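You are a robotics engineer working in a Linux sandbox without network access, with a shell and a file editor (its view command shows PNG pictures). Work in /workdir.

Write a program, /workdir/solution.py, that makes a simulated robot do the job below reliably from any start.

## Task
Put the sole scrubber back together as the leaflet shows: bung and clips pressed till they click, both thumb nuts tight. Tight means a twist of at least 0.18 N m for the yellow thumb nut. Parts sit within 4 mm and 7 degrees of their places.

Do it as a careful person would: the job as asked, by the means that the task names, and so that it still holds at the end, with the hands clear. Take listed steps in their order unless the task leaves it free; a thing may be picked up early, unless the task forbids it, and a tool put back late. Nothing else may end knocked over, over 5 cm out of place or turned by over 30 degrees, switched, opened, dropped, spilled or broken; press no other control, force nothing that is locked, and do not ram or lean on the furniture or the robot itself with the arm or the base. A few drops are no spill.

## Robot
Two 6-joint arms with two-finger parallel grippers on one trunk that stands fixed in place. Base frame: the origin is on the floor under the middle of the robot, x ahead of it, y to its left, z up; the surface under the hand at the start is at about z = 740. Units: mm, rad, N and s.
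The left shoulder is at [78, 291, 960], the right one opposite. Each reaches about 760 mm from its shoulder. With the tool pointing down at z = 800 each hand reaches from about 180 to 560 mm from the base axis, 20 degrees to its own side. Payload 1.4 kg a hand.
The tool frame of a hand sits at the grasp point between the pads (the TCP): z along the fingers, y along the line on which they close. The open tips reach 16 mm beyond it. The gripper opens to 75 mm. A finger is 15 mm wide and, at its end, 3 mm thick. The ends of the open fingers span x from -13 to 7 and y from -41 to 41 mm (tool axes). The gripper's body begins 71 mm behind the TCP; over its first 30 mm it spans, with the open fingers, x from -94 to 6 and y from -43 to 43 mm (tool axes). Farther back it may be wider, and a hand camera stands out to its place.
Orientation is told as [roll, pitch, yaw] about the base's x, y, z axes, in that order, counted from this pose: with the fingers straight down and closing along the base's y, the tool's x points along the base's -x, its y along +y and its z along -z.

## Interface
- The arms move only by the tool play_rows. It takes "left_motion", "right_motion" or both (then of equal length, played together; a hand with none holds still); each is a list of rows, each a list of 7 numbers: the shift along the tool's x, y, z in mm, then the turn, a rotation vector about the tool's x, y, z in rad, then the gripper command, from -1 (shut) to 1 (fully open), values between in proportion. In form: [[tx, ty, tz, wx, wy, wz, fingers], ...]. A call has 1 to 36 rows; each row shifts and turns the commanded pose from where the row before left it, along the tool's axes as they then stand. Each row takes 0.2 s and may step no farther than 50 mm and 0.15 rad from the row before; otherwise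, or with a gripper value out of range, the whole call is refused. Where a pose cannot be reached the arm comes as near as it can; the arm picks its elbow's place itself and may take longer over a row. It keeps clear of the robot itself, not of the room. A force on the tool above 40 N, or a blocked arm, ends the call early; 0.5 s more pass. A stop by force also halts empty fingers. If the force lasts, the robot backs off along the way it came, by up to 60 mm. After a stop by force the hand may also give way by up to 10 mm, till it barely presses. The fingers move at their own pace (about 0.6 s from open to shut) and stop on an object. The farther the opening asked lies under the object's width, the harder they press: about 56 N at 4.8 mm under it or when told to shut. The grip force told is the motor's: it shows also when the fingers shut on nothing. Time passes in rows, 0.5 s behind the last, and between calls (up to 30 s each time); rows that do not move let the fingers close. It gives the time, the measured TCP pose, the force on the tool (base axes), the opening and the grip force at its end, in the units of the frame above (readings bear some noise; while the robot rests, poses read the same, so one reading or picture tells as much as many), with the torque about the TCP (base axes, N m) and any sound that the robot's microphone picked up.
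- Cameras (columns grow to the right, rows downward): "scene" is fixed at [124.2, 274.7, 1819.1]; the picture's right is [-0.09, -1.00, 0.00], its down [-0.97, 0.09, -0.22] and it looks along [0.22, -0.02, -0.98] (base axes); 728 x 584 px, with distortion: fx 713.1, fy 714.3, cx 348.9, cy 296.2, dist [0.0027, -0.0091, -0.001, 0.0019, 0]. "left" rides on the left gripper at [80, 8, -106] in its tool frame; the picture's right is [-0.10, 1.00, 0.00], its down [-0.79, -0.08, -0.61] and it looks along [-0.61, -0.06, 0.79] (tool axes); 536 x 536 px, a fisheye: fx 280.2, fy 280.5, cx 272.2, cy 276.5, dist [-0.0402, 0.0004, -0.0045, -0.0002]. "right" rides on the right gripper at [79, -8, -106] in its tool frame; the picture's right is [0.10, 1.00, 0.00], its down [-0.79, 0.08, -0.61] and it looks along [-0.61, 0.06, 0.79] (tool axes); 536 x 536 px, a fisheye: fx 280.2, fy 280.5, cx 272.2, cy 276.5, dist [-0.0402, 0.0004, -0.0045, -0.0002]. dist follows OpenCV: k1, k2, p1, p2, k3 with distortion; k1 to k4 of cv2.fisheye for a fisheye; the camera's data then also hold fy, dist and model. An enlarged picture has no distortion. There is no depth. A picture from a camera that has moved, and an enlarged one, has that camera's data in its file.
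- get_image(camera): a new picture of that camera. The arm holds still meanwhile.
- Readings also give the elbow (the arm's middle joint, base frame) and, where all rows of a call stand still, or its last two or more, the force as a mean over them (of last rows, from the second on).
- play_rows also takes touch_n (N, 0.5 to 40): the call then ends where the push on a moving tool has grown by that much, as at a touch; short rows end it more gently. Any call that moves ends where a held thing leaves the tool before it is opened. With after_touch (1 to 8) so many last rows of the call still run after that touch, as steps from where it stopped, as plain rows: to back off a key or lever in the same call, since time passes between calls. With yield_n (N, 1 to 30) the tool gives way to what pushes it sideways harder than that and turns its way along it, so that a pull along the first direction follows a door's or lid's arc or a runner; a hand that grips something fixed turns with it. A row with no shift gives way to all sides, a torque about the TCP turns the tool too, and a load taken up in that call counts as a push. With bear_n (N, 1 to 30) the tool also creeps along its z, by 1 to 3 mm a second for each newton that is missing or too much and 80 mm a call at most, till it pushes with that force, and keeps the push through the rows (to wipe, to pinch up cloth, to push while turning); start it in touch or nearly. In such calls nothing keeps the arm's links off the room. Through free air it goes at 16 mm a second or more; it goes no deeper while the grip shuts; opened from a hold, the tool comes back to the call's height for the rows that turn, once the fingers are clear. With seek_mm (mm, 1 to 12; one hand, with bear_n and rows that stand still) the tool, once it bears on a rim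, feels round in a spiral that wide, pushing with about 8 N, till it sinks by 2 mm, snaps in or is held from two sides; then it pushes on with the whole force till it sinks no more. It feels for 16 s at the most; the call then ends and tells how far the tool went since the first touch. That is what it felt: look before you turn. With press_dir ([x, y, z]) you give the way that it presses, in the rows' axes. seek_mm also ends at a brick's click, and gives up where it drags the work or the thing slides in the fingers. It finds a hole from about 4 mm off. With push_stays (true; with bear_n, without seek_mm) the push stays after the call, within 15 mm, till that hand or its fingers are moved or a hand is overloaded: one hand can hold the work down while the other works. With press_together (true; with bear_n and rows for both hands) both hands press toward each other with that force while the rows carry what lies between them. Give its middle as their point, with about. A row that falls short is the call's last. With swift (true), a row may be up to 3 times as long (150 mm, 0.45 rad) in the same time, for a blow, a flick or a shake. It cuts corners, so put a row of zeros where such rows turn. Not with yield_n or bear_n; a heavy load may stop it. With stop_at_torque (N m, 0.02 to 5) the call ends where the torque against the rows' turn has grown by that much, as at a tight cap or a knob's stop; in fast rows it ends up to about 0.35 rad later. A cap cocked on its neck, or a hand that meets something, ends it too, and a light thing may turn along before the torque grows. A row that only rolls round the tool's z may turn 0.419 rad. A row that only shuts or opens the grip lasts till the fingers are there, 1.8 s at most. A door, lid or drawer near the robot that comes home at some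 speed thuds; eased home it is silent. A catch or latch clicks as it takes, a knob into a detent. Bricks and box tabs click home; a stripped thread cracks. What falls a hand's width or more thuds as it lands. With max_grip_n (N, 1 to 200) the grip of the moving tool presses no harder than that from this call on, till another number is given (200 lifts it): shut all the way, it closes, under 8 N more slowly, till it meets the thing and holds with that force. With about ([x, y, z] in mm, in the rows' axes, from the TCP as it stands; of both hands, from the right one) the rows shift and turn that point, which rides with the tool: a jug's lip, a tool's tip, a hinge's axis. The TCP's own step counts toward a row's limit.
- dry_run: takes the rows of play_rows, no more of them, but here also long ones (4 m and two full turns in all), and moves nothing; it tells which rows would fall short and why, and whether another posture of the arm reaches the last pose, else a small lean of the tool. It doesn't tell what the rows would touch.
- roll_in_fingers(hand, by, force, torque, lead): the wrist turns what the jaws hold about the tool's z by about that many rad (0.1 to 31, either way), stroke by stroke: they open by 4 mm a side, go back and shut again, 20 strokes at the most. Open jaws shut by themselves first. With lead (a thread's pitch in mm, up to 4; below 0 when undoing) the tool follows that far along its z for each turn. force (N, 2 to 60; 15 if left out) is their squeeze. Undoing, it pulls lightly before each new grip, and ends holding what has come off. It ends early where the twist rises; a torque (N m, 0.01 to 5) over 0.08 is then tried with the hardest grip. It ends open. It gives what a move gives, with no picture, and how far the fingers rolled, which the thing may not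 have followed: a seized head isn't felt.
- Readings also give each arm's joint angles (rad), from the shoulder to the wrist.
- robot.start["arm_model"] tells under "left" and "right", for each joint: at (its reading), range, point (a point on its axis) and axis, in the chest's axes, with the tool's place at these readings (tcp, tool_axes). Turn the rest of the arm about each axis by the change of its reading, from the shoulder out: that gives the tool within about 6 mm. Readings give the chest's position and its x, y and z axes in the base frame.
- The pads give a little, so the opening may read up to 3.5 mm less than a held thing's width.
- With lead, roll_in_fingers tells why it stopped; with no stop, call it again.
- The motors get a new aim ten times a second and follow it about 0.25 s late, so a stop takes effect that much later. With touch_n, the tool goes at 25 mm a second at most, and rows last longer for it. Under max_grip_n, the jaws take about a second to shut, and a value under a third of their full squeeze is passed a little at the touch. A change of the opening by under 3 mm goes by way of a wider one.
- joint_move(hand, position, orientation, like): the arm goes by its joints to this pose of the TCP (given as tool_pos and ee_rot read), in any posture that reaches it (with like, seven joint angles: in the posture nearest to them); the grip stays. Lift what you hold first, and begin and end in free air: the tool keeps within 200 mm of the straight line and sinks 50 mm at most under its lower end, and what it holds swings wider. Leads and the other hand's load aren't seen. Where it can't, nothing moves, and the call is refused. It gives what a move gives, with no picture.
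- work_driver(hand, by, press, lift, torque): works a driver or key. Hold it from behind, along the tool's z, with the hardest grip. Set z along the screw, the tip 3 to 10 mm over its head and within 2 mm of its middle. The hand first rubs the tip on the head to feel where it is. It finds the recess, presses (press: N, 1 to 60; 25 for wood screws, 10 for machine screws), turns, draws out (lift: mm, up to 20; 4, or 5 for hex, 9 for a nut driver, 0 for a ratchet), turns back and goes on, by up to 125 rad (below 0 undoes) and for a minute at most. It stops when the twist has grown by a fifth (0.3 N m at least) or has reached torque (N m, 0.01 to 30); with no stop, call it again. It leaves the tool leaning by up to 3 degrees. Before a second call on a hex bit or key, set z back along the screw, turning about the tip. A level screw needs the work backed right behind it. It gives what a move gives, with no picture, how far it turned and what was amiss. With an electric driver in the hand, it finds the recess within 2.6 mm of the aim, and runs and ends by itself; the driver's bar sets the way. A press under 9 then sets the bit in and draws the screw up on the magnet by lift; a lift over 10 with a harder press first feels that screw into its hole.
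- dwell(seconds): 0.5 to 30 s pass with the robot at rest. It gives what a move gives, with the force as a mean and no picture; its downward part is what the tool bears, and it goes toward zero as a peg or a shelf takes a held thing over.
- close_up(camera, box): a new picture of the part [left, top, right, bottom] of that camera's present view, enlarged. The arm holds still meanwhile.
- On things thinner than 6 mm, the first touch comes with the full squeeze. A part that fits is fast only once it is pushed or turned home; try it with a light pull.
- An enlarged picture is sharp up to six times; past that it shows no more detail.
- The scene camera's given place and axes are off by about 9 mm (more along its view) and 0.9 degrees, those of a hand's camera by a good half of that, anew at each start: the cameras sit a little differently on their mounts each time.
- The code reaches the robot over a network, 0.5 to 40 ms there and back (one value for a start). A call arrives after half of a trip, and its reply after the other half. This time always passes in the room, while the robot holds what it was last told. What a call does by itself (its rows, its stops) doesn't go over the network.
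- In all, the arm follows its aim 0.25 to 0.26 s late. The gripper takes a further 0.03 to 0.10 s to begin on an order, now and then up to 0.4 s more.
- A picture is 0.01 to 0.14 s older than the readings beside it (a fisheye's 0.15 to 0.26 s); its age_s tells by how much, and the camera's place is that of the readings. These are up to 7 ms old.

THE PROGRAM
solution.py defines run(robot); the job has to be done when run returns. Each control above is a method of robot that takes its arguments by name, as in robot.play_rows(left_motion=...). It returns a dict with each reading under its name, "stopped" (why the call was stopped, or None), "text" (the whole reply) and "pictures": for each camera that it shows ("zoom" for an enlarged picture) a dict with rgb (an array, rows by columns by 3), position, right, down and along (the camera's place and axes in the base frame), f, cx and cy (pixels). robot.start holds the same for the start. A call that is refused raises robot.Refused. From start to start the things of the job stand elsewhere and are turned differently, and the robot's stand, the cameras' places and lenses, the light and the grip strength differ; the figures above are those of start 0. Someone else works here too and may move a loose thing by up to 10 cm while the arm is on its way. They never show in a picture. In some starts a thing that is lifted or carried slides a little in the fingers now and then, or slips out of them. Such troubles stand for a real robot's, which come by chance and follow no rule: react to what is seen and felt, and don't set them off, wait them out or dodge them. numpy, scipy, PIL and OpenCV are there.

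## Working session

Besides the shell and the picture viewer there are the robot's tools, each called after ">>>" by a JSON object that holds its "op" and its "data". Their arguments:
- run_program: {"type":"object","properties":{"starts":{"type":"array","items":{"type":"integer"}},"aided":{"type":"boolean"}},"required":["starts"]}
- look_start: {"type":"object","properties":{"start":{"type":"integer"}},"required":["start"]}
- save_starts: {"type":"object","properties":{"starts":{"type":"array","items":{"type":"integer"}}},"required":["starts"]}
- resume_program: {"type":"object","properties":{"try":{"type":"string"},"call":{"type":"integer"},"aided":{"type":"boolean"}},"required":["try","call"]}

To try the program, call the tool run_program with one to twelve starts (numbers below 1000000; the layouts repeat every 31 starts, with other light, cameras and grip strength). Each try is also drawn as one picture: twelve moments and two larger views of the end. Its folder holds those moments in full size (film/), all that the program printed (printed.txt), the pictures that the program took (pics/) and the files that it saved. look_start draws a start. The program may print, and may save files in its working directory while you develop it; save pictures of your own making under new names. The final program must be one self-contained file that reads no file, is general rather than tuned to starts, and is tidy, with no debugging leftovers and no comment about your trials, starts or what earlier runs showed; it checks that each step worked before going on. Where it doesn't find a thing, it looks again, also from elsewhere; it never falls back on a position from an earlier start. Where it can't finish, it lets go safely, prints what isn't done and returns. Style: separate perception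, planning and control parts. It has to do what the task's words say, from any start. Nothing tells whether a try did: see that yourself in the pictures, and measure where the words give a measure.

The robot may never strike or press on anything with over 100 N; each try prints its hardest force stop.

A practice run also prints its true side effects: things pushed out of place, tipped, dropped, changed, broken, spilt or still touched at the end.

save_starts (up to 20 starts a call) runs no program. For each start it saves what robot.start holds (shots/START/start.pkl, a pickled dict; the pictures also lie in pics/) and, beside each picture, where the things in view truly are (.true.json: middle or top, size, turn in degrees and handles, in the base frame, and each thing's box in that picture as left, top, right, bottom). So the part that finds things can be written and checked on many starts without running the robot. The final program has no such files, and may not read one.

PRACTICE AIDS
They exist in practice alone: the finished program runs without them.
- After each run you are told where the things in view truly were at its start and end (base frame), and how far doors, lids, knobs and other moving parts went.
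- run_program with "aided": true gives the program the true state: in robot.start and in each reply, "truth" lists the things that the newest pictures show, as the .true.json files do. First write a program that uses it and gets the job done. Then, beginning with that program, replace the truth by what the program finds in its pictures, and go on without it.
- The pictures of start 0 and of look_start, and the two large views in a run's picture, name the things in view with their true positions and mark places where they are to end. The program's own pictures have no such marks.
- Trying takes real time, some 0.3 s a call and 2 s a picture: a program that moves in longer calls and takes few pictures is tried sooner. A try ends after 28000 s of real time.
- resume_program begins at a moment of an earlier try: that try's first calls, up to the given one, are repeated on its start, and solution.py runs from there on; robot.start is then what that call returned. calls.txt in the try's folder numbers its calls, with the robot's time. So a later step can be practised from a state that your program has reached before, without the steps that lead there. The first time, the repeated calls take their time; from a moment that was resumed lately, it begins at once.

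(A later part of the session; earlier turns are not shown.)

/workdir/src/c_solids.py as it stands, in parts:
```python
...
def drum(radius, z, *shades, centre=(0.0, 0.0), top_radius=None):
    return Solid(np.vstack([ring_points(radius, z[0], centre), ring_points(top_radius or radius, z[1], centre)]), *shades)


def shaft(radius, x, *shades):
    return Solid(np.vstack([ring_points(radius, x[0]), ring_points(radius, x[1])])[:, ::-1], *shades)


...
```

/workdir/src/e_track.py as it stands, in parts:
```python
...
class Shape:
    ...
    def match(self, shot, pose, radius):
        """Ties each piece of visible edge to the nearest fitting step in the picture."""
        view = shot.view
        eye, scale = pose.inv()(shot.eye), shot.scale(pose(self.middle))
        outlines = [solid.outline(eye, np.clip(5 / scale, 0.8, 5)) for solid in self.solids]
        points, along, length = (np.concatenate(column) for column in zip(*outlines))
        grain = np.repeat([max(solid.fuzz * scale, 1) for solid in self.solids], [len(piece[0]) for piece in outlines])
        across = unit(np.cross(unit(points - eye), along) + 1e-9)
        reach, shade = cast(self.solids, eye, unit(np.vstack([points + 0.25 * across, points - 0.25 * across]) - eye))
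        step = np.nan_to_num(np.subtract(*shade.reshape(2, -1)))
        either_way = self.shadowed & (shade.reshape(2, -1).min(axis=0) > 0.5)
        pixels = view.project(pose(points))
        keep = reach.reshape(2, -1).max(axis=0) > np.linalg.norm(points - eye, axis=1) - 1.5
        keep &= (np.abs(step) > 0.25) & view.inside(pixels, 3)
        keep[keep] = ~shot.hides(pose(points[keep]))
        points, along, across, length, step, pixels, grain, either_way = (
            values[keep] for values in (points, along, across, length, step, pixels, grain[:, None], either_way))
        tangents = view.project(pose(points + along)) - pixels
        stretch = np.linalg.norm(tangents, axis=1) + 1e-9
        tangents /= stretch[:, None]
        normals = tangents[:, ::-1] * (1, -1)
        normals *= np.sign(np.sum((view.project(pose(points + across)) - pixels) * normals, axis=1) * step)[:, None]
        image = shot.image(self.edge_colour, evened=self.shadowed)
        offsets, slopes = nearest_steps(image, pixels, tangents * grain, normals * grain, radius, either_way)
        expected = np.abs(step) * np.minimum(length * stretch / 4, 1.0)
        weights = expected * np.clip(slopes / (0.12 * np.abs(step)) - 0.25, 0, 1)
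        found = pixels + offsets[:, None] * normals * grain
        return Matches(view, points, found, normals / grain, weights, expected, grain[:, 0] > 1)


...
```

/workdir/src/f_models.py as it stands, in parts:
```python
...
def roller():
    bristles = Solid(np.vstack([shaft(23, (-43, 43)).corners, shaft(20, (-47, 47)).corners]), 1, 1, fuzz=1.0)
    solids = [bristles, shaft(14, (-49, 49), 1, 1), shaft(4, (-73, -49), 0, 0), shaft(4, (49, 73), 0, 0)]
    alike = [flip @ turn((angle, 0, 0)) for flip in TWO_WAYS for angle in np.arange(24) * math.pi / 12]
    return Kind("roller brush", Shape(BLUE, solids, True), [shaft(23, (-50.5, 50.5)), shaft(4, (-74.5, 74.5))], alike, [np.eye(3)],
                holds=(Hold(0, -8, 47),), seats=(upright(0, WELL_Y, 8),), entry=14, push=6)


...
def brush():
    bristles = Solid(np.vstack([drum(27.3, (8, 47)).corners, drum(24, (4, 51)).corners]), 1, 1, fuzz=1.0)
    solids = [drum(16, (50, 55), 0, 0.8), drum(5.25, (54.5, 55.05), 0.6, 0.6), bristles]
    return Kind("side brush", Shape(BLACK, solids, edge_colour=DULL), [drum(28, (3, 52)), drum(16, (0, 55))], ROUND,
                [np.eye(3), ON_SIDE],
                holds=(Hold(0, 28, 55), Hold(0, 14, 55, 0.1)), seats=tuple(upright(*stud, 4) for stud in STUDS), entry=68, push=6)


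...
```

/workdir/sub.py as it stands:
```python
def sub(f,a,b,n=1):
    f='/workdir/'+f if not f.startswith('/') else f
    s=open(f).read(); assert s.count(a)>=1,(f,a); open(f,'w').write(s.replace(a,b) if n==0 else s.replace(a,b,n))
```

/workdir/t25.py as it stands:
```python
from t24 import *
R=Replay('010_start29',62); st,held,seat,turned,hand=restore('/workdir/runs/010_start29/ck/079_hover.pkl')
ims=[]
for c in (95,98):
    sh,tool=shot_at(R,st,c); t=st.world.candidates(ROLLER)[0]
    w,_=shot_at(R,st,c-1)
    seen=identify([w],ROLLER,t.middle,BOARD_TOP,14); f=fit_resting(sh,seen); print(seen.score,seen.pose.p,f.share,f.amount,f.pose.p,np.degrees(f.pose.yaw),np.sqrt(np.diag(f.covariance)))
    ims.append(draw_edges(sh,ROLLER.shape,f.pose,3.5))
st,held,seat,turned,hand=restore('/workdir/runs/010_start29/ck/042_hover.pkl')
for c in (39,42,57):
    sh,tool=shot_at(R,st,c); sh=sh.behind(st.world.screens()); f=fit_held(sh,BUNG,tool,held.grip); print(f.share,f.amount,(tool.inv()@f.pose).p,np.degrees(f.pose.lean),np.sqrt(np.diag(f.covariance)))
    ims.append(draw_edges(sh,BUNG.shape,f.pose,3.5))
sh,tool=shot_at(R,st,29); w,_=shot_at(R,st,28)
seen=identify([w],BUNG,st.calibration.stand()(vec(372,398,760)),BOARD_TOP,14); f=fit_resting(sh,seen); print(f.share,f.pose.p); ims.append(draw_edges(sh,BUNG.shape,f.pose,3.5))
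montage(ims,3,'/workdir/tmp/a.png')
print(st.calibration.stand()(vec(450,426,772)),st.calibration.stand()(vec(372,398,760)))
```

View /workdir/tmp/a.png

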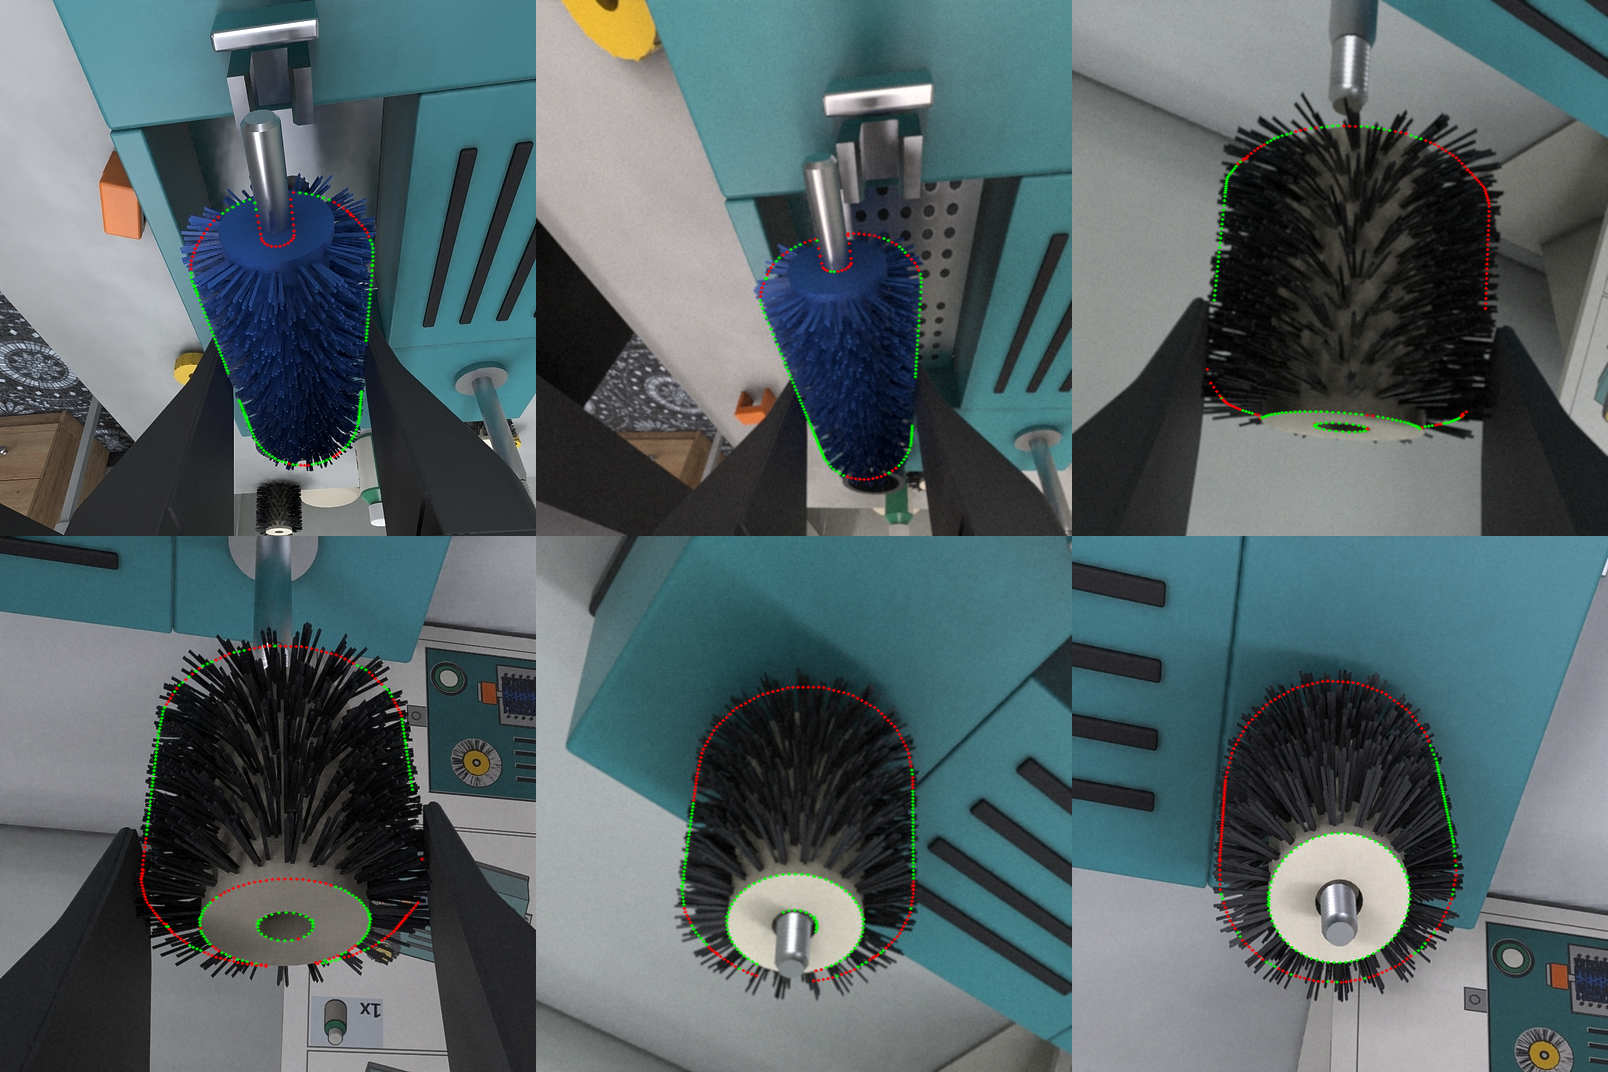

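```bash
cd /workdir; python3 - <<'EOF'
from sub import sub
sub('src/f_models.py','shaft(23, (-43, 43)).corners, shaft(20, (-47, 47)).corners','shaft(23.6, (-46, 46)).corners, shaft(21, (-50, 50)).corners')
sub('src/f_models.py','shaft(14, (-49, 49), 1, 1), shaft(4, (-73, -49), 0, 0), shaft(4, (49, 73), 0, 0)','shaft(14, (-51, 51), 1, 1), shaft(4, (-74, -51), 0, 0), shaft(4, (51, 74), 0, 0)')
sub('src/f_models.py','drum(27.3, (8, 47)).corners, drum(24, (4, 51)).corners','drum(27.8, (7, 48)).corners, drum(25, (3, 52)).corners')
sub('src/f_models.py','drum(16, (50, 55), 0, 0.8)','drum(16, (50, 55), 0, 0.5)')
sub('src/e_track.py','np.minimum(length * stretch / 4, 1.0)','np.minimum(length * stretch / 4, 1.0) / np.sqrt(grain[:, 0])')
EOF
python3 t29.py; python3 t25.py | head -2; python3 t29.py > /dev/null
```

```text
012_start18 40 roller brush tight share 0.63 err [-0.21 -0.13  0.48] lean 1.2 swell 0.37 [0.92 0.23 1.  ]
012_start18 40 roller brush loose share 0.65 err [-1.71 -0.06  0.92] lean 1.5 swell 0.26 [1.43 0.28 1.54]
012_start29 103 roller brush tight share 0.67 err [0.35 0.06 0.45] lean 3.7 swell 0.13 [0.74 0.26 1.04]
012_start29 103 roller brush loose share 0.66 err [0.21 0.07 0.65] lean 3.6 swell 0.06 [1.08 0.33 1.55]
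012_start18 124 side brush tight share 0.33 err [0.2  0.06 0.49] lean 0.0 swell 0.20 [0.45 1.24 0.37]
012_start18 124 side brush loose share 0.56 err [ 0.05  0.2  -0.38] lean 4.4 swell 0.25 [0.68 1.87 0.47]
012_start13 39 side brush tight share 0.37 err [-0.5   0.14  0.12] lean 0.0 swell 0.46 [0.61 0.56 0.48]
012_start13 39 side brush loose share 0.47 err [-0.45 -0.1  -0.28] lean 2.7 swell 0.36 [0.67 0.6  0.36]
share 0.50 [-0.9  -1.14  1.26] lean 0.2 swell 0.20 [0.83 1.08 0.8 ]
share 0.50 [-0.38 -0.01  1.22] lean 0.1 swell 0.21 [0.6  0.94 0.79]
0.8797242879266378 [-335.88   29.13  -39.9 ] 0.5930973906480795 67.16788543845473 [-336.99   28.84  -40.19] 7.2618876259598615 [0.   0.   0.01 0.65 0.29 1.26]
0.8803585554355018 [-332.8    29.13  -39.9 ] 0.6129147436096152 72.33585215473401 [-334.26   29.7   -40.14] 6.686205917754062 [0.   0.   0.01 0.62 0.28 1.23]
```

View /workdir/tmp/a.png

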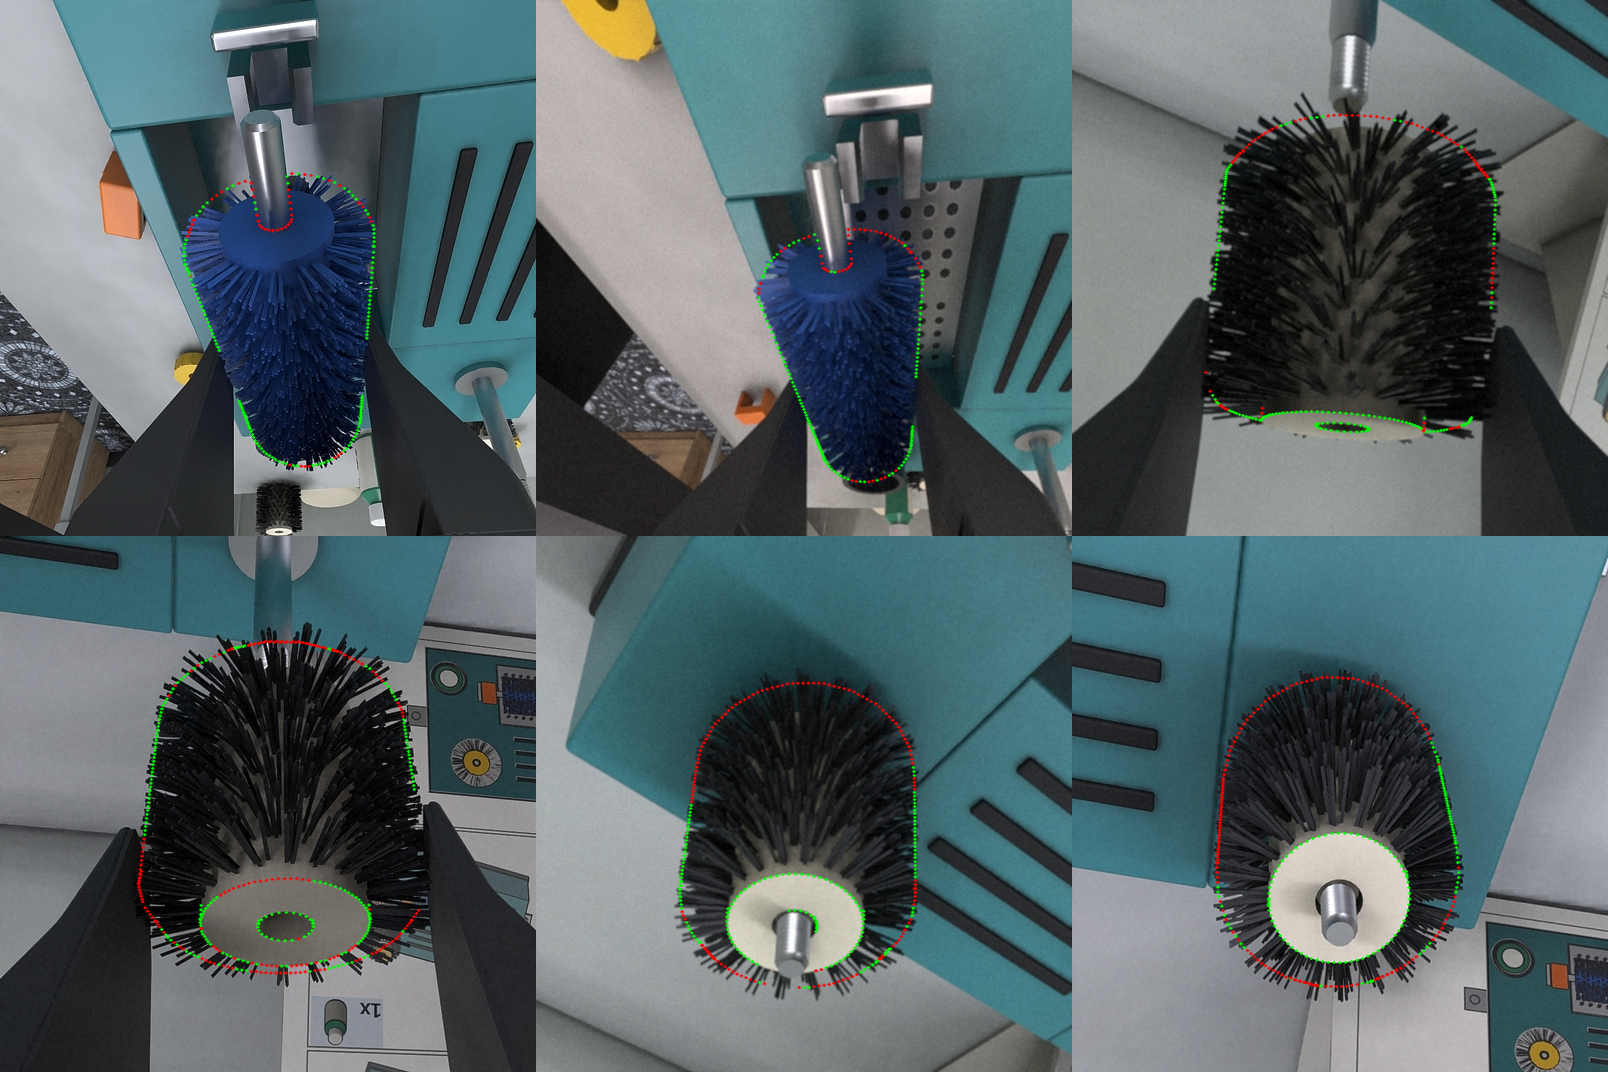

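```bash
cd /workdir && ls && wc -l src/*.py exp/*.py
```

```text
ba.py
build.py
bundle.py
dev.py
exp
mkck.py
mont.py
nv.sh
pics
runs
shots
solution.py
src
start0
sub.py
t1.py
t10.py
t11.py
t12.py
t13.py
t14.py
t15.py
t16.py
t17.py
t18.py
t19.py
t2.py
t20.py
t21.py
t22.py
t23.py
t24.py
t25.py
t26.py
t27.py
t28.py
t29.py
t3.py
t4.py
t5.py
t6.py
t7.py
t8.py
t9.py
tmp
viz.py
   174 src/a_geom.py
    63 src/b_arm.py
    91 src/c_solids.py
   307 src/e_track.py
   200 src/f_models.py
   133 src/g_calib.py
   225 src/h_find.py
   226 src/p_plan.py
   208 src/r_control.py
   118 src/s_survey.py
   114 src/t_handle.py
    23 exp/common.py
    49 exp/e1.py
    53 exp/e2.py
    44 exp/e3.py
   154 exp/harness.py
    13 exp/m1.py
    50 exp/m2.py
    39 exp/m3.py
    84 exp/m4.py
  2368 total
```

```bash
cd /workdir && cat src/a_geom.py src/b_arm.py src/r_control.py
```

```text
import functools
import itertools
import math
from dataclasses import dataclass

import cv2
import numpy as np
from scipy import ndimage
from scipy.linalg import block_diag
from scipy.spatial import ConvexHull
from scipy.spatial.transform import Rotation

# =============================================================================
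# Geometry
# =============================================================================

UP = np.array([0.0, 0.0, 1.0])
TOOL_DOWN = np.diag([-1.0, 1.0, -1.0])
HANDS = ("left", "right")


def vec(*values):
    return np.array(values, float)


def unit(v):
    return v / np.linalg.norm(v, axis=-1, keepdims=True)


def wrap(angle, period=2 * math.pi):
    return (angle + period / 2) % period - period / 2


def turn(rotvec):
    return cv2.Rodrigues(np.asarray(rotvec, float))[0]


def turn_z(angle):
    c, s = math.cos(angle), math.sin(angle)
    return np.array([[c, -s, 0.0], [s, c, 0.0], [0.0, 0.0, 1.0]])


def rotvec_of(R):
    return Rotation.from_matrix(R).as_rotvec()


class Pose:
    """A rigid placement: `a @ b` chains two, `pose(points)` maps points."""

    def __init__(self, R=None, p=None):
        self.R = np.eye(3) if R is None else np.asarray(R, float)
        self.p = np.zeros(3) if p is None else np.asarray(p, float)

    def __matmul__(self, other):
        return Pose(self.R @ other.R, self.R @ other.p + self.p)

    def __call__(self, points):
        return np.asarray(points, float) @ self.R.T + self.p

    def inv(self):
        return Pose(self.R.T, -self.R.T @ self.p)

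    def shifted(self, step):
        return Pose(self.R, self.p + step)

    def turned(self, rotvec, about=None):
        """Turned in the outer frame about a point (its own origin by default)."""
        about = self.p if about is None else about
        R = turn(rotvec)
        return Pose(R @ self.R, about + R @ (self.p - about))

    def toward(self, other, share):
        R = self.R @ turn(share * rotvec_of(self.R.T @ other.R))
        return Pose(R, self.p + share * (other.p - self.p))

    def gap(self, other):
        """Distance and angle to another pose."""
        return np.linalg.norm(other.p - self.p), np.linalg.norm(rotvec_of(self.R.T @ other.R))

    @property
    def yaw(self):
        return math.atan2(self.R[1, 0], self.R[0, 0])

    @property
    def lean(self):
        return math.acos(np.clip(self.R[2, 2], -1, 1))

    @property
    def twist(self):
        return np.concatenate([rotvec_of(self.R), self.p])

    def nudged(self, twist):
        return self @ Pose(turn(twist[:3]), twist[3:])


def upright(x, y, z, yaw=0.0):
    return Pose(turn_z(yaw), (x, y, z))


def tool_pose(position, yaw, tilt=0.0):
    """A tool that points down; a tilt above zero lowers its camera and points the fingers along the yaw."""
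    return Pose(turn_z(yaw) @ turn((0, -tilt, 0)) @ TOOL_DOWN, position)


def grid(*ticks):
    return np.stack(np.meshgrid(*ticks, indexing="ij"), -1).reshape(-1, len(ticks)).astype(float)


def both_ways(reach, step):
    return np.arange(-round(reach / step), round(reach / step) + 1) * step


class View:
    """A picture with its lens; `pose` takes camera axes (right, down, along) to the world."""

    def __init__(self, picture):
        self.rgb = np.ascontiguousarray(picture["rgb"], np.uint8)
        self.size = self.rgb.shape[1], self.rgb.shape[0]
        self.focal = vec(picture["f"], picture.get("fy", picture["f"]))
        self.centre = vec(picture["cx"], picture["cy"])
        self.dist = np.asarray(picture.get("dist", np.zeros(5)), float)
        self.fisheye = picture.get("model") == "fisheye"
        u, _, vt = np.linalg.svd(np.array([picture["right"], picture["down"], picture["along"]], float).T)
        self.pose = Pose(u @ vt, picture["position"])

    def pixels_of(self, local):
        """Pixels of points in camera axes."""
        x, y, z = np.moveaxis(np.asarray(local, float), -1, 0)
        if self.fisheye:
            r = np.hypot(x, y) + 1e-9
            angle = np.minimum(np.arctan2(r, z), 1.5)
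            a2 = angle * angle
            k = self.dist
            scale = angle * (1 + a2 * (k[0] + a2 * (k[1] + a2 * (k[2] + a2 * k[3])))) / r
            flat = np.stack([x * scale, y * scale], -1)
        else:
            z = np.maximum(z, 1e-3)
            x, y = np.clip(x / z, -3, 3), np.clip(y / z, -3, 3)
            r2 = np.minimum(x * x + y * y, 1.0)
            k1, k2, p1, p2, k3 = self.dist
            radial = 1 + r2 * (k1 + r2 * (k2 + r2 * k3))
            flat = np.stack([x * radial + 2 * p1 * x * y + p2 * (r2 + 2 * x * x),
                             y * radial + p1 * (r2 + 2 * y * y) + 2 * p2 * x * y], -1)
        return flat * self.focal + self.centre

    def rays_of(self, pixels):
        """Unit rays of pixels, in camera axes."""
        flat = (np.asarray(pixels, float) - self.centre) / self.focal
        if self.fisheye:
            r = np.linalg.norm(flat, axis=-1, keepdims=True) + 1e-9
            angle, k = r.copy(), self.dist
            for _ in range(8):
                a2 = np.minimum(angle * angle, 2.2)
                angle = r / (1 + a2 * (k[0] + a2 * (k[1] + a2 * (k[2] + a2 * k[3]))))
            return np.concatenate([flat / r * np.sin(angle), np.cos(angle)], -1)
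        ray = np.concatenate([flat, np.ones_like(flat[..., :1])], -1)
        if self.dist.any():
            for _ in range(4):
                ray[..., :2] += flat - (self.pixels_of(ray) - self.centre) / self.focal
        return unit(ray)

    def project(self, points):
        return self.pixels_of(self.pose.inv()(points))

    def on_level(self, pixels, z):
        """World points where the rays of pixels meet the level z."""
        rays = self.rays_of(pixels) @ self.pose.R.T
        return self.pose.p + rays * ((z - self.pose.p[2]) / np.minimum(rays[..., 2:], -1e-3))

    def inside(self, pixels, margin=2.0):
        ok = np.all((pixels >= margin) & (pixels <= np.subtract(self.size, 1 + margin)), axis=-1)
        if self.fisheye:
            ok &= np.linalg.norm((pixels - self.centre) / self.focal, axis=-1) < 0.98
        return ok


class Kinematics:
    """Closed-form kinematics of one arm, built from the robot's own arm model."""

    JOINTS = [0, 1, 3, 4, 5, 6]

    def __init__(self, start, hand):
        model = start["arm_model"][hand]
        chest = Pose(np.array(start["chest axes"], float).T, start["chest position"])
        self.at = np.array(model["at"])[self.JOINTS]
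        self.limits = np.array(model["range"])[self.JOINTS]
        self.points = chest(np.array(model["point"])[self.JOINTS])
        self.axes = unit(np.array(model["axis"])[self.JOINTS] @ chest.R.T)
        u, _, vt = np.linalg.svd(chest.R @ np.array(model["tool_axes"]).T)
        self.tool = Pose(u @ vt, chest(model["tcp"]))
        self.foot = self.points[0]
        self.roll_sense = np.sign(self.axes[5] @ self.tool.R[:, 2])
        self.normal = self.axes[1]
        self.radial = np.cross(self.normal, UP)
        self.cross = self.points[4] + self.axes[4] * ((self.points[5] - self.points[4]) @ self.axes[4])
        self.shoulder, elbow, wrist, cross = (self._flat(p - self.foot) for p in (*self.points[1:4], self.cross))
        self.upper, self.fore, self.palm = elbow - self.shoulder, wrist - elbow, cross - wrist

    def _flat(self, v):
        return v @ UP + 1j * (v @ self.radial)

    def tool_at(self, q):
        R, p = np.eye(3), np.zeros(3)
        for point, axis, angle in zip(self.points, self.axes, q - self.at):
            step = turn(axis * angle)
            R, p = R @ step, p + R @ (point - step @ point)
        return Pose(R, p) @ self.tool

    def solve(self, R, p):
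        """Joint angles for stacks of tool poses, and how many mm of reach are left at each."""
        change = R @ self.tool.R.T
        cross = p + change @ (self.cross - self.tool.p) - self.foot
        swing = wrap(np.arctan2(cross[:, 1], cross[:, 0]) - math.atan2(self.radial[1], self.radial[0]))
        change = Rotation.from_rotvec(-swing[:, None] * UP).as_matrix() @ change
        yaw_axis, roll_axis = self.axes[4], self.axes[5]
        roll_now = change @ roll_axis
        side = np.cross(yaw_axis, roll_axis) @ self.normal
        lean = math.atan2(roll_axis @ self.normal, abs(side))
        yaw = (np.arcsin(np.clip(roll_now @ self.normal, -1, 1)) - lean) * np.sign(side)
        yawed = Rotation.from_rotvec(yaw[:, None] * yaw_axis).as_matrix()
        pitch = np.angle(self._flat(roll_now) / self._flat(yawed @ roll_axis))
        pitched = Rotation.from_rotvec(pitch[:, None] * self.normal).as_matrix()
        roll = Rotation.from_matrix(np.swapaxes(pitched @ yawed, 1, 2) @ change).as_rotvec() @ roll_axis
        wrist = cross[:, 2] + 1j * np.hypot(cross[:, 0], cross[:, 1]) - self.palm * np.exp(1j * pitch) - self.shoulder
        a, b, span = abs(self.upper), abs(self.fore), np.abs(wrist)
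        bend = np.arccos(np.clip((span ** 2 - a * a - b * b) / (2 * a * b), -1, 1))
        lift = wrap(np.angle(wrist) - np.angle(a + b * np.exp(1j * bend)) - np.angle(self.upper))
        elbow = bend - np.angle(self.fore / self.upper)
        q = self.at + np.stack([swing * self.axes[0, 2], lift, elbow, pitch - lift - elbow, yaw, roll], -1)
        return wrap(q), a + b - span

    def room(self, q):
        """How far the nearest joint is from its stop, counting a degree as 3 mm."""
        return np.degrees(np.minimum(q - self.limits[:, 0], self.limits[:, 1] - q).min(axis=-1)) * 3

    def joints_of(self, pose):
        return self.solve(pose.R[None], pose.p[None])[0][0]


# =============================================================================
# Control: arms and cameras
# =============================================================================

STIFFNESS = vec(80, 80, 80, 11, 11, 11)
FRICTION = np.radians([0.45, 0.85, 0.6, 0.5, 0.52, 0.45])
BACKLASH = np.radians([0.14, 0.04, 0, 0, 0.07, 0.05])
STICKING = np.radians([0.06, 0.15, 0.15, 0.05, 0.05, 0.1])
ROWS_PER_CALL = 36
NO_LOAD = np.zeros(6)


class Stopped(Exception):
    """The robot ended a move early."""


class Arm:
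    """One soft arm. Its commands lead the joints by what friction and any wanted push take."""

    def __init__(self, robot, hand, calibration):
        self.robot, self.hand, self.calibration = robot, hand, calibration
        self.kinematics = calibration.arms[hand]
        self.command = read_pose(robot.start, hand)
        self.joints = self.kinematics.joints_of(self.command)
        self.aim, self.sense, self.bend = self.joints.copy(), np.zeros(6), np.zeros(6)
        self.leads = np.stack([-FRICTION, FRICTION])
        self.opening = self.asked = robot.start[hand + "_opening"]
        self.heard = ""

    @property
    def tool(self):
        return self.calibration.tool(self.hand, self.joints)

    def joints_for(self, tools):
        return self.calibration.solve(self.hand, tools)[0]

    def slopes(self, joints, point):
        """How a point of the tool (mm) and the tool's turn (rad) change with each joint."""
        tool = self.calibration.tool(self.hand, joints)
        others = [self.calibration.tool(self.hand, joints + step) for step in np.eye(6) * 1e-4]
        return np.array([[*(other(point) - tool(point)), *rotvec_of(other.R @ tool.R.T)] for other in others]).T / 1e-4

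    def bend_for(self, point, force, torque=(0, 0, 0)):
        """How far the command must lead the joints for a point of the tool to exert a force and a torque."""
        return self.slopes(self.joints, point).T @ np.concatenate([np.divide(force, 1000), torque]) / STIFFNESS

    def lead(self):
        return self.leads.mean(axis=0) + self.sense * (self.leads[1] - self.leads[0]) / 2

    def row_to(self, joints):
        """The rows that bring the command to some joint angles."""
        start, goal = self.command, self.kinematics.tool_at(np.clip(joints, *(self.kinematics.limits + (0.004, -0.004)).T))
        distance, angle = start.gap(goal)
        count = max(math.ceil(distance / 49), math.ceil(angle / 0.147), 1)
        rows = []
        for share in np.arange(1, count + 1) / count:
            pose = start.toward(goal, share)
            step, self.command = self.command.inv() @ pose, pose
            rows.append([*map(float, step.p), *map(float, rotvec_of(step.R)), self.fingers()])
        return rows

    def fingers(self):
        return float(np.clip(2 * self.asked / WIDE_OPEN - 1, -1, 1))

    def still(self, count):
        return [[0.0] * 6 + [self.fingers()]] * count

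    def rows_along(self, path, bend=NO_LOAD):
        """The rows that take the joints through a path, while the bend changes evenly to a new one."""
        rows = []
        for joints, share in zip(path, np.arange(1, len(path) + 1) / len(path)):
            self.sense = np.clip(self.sense + (joints - self.aim) / 0.0004, -1, 1)
            self.aim = joints
            rows += self.row_to(joints + self.lead() + self.bend + share * (bend - self.bend))
        self.bend = bend
        return rows

    def play(self, rows, **options):
        for first in range(0, len(rows), ROWS_PER_CALL):
            reply = self.robot.play_rows(**{self.hand + "_motion": rows[first:first + ROWS_PER_CALL]}, **options)
            self.take_in(reply)
            if reply["stopped"]:
                self.command, self.aim = read_pose(reply, self.hand), self.joints
                self.sense, self.bend = np.zeros(6), NO_LOAD
                raise Stopped(reply["stopped"])

    def take_in(self, reply):
        read = self.kinematics.joints_of(read_pose(reply, self.hand))
        before, self.joints = self.joints, np.clip(self.joints, read - BACKLASH, read + BACKLASH)
        self.calibration.moved(self.hand, np.abs(self.joints - before))
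        self.opening = reply[self.hand + "_opening"]
        self.heard += reply.get("heard") or ""
        self.reply = reply  #DEV

    def swing(self, way, pace=40.0):
        """Goes through free air by way of some joint angles, at up to `pace` mm a row."""
        way = np.array([self.aim, *way])
        marks = np.cumsum([0, *map(joint_gap, way, way[1:])])
        ramp = np.arange(1, 200)
        count = next(n for n in ramp if np.minimum(np.minimum(ramp[:n], ramp[:n][::-1]) / 3, 1).sum() * pace >= marks[-1])
        steps = np.minimum(np.minimum(ramp[:count], ramp[:count][::-1]) / 3, 1)
        along = np.cumsum(steps) / steps.sum() * marks[-1]
        self.go_freely(np.stack([np.interp(along, marks, column) for column in way.T], 1))

    def glide(self, tools, pace=10.0):
        """Goes through free air along straight lines between tool poses."""
        self.go_freely(self.line(tools, pace))

    def line(self, tools, pace):
        """Joint angles along straight lines from the present aim through some tool poses."""
        poses = [self.calibration.tool(self.hand, self.aim)]
        for tool in tools:
            start = poses[-1]
            distance, angle = start.gap(tool)
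            count = max(math.ceil((distance + 150 * angle) / pace), 1)
            poses += [start.toward(tool, share) for share in np.arange(1, count + 1) / count]
        return self.joints_for(poses[1:])

    def go_freely(self, path):
        """Follows a path without touching anything, and learns how far the command had to lead."""
        driven = np.abs(path[-1] - self.aim) > 1e-4
        self.play(self.rows_along(path) + self.still(1))
        short = np.clip(self.aim - self.joints, -0.03, 0.03) * driven
        self.leads += 0.6 * short * np.stack([self.sense < -0.5, self.sense > 0.5])
        self.leads += 0.15 * short * np.stack([self.sense > 0.5, self.sense < -0.5])

    def settle(self, tool, point, within, tries=5):
        """Brings a point of the tool to where a pose has it, leaving sticky joints alone where others can do it."""
        weights = vec(1, 1, 0.4, 50, 50, 50)
        for _ in range(tries):
            now = self.tool
            miss = np.concatenate([tool(point) - now(point), rotvec_of(tool.R @ now.R.T)]) * weights
            if np.linalg.norm(miss) < within:
                return
            slopes = self.slopes(self.joints, point) * weights[:, None]
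            free = np.abs(np.linalg.lstsq(slopes, miss, rcond=1e-3)[0]) > STICKING
            free[3:5] = True
            step = np.zeros(6)
            step[free] = np.linalg.lstsq(slopes[:, free], miss, rcond=1e-3)[0]
            self.aim = self.joints
            self.sense[~free] = 0
            self.go_freely([self.joints + step])

    def push(self, tool, point, force, pace=3.0, rest=1):
        """Aims for a tool pose while building up a force at a point of the tool."""
        path = self.line([tool], pace)
        bend = self.bend_for(point, force)
        count = math.ceil(joint_gap(bend, self.bend) / 12)
        path = np.vstack([path, np.repeat(path[-1:], max(count - len(path), 0), axis=0)])
        self.play(self.rows_along(path, bend) + self.still(rest))

    def seek(self, force, reach):
        """Feels round for the way down, and then pushes down with a force."""
        down = [float(value) for value in -UP @ self.command.R]
        try:
            self.play(self.still(4), bear_n=force, seek_mm=reach, press_dir=down)
        except Stopped:
            return
        note("SEEK ended without stop", self.reply["text"])  #DEV
        self.resume()

    def resume(self):
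        """Goes on from where the arm stands, as the robot does after a stop."""
        self.command, self.aim = self.kinematics.tool_at(self.joints), self.joints
        self.sense, self.bend = np.zeros(6), NO_LOAD

    def relax(self):
        """Takes all strain out of the arm where it stands."""
        strain = self.aim + self.bend - self.joints
        self.aim, self.sense, self.bend = self.joints, np.zeros(6), strain
        self.play(self.rows_along([self.joints] * math.ceil(joint_gap(strain, 0) / 15 + 0.01)) + self.still(1))

    def grip(self, opening, force=200):
        self.asked = opening
        self.play(self.still(2), max_grip_n=force)


class Eyes:
    """Takes the cameras' pictures."""

    def __init__(self, robot, calibration):
        self.robot, self.calibration = robot, calibration

    def capture(self, arm, picture=None):
        picture = picture or self.robot.get_image(camera=arm.hand)["pictures"][arm.hand]
        return Capture(arm.hand, arm.joints, arm.opening, picture, white_of(picture["rgb"]))

    def close_up(self, capture, points, margin):
        """An enlarged part of a capture that shows some points."""
        view = self.calibration.shot(capture).view
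        pixels = view.project(points)
        half = np.clip(np.ptp(pixels, axis=0).max() / 2 + margin, view.size[0] / 12, view.size[0] / 2)
        middle = np.clip((pixels.min(axis=0) + pixels.max(axis=0)) / 2, half, np.subtract(view.size, half))
        box = [float(value) for value in (*(middle - half), *(middle + half))]
        picture = self.robot.close_up(camera=capture.hand, box=box)["pictures"]["zoom"]
        zoom = View(picture)
        probes = grid(*(np.arange(8, size - 8, 8) for size in zoom.size))
        wide = view.pixels_of(zoom.rays_of(probes))
        ratio = [sample(zoom.rgb[..., k], probes).mean() / sample(view.rgb[..., k], wide).mean() for k in range(3)]
        return Capture(capture.hand, capture.joints, capture.opening, picture, capture.white * np.float32(ratio))

    def overview(self, picture=None):
        picture = picture or self.robot.get_image(camera="scene")["pictures"]["scene"]
        view = View(picture)
        view.pose = self.calibration.stand() @ view.pose
        return Shot(view, white_of(view.rgb), [(TRUNK, self.calibration.stand())])
```

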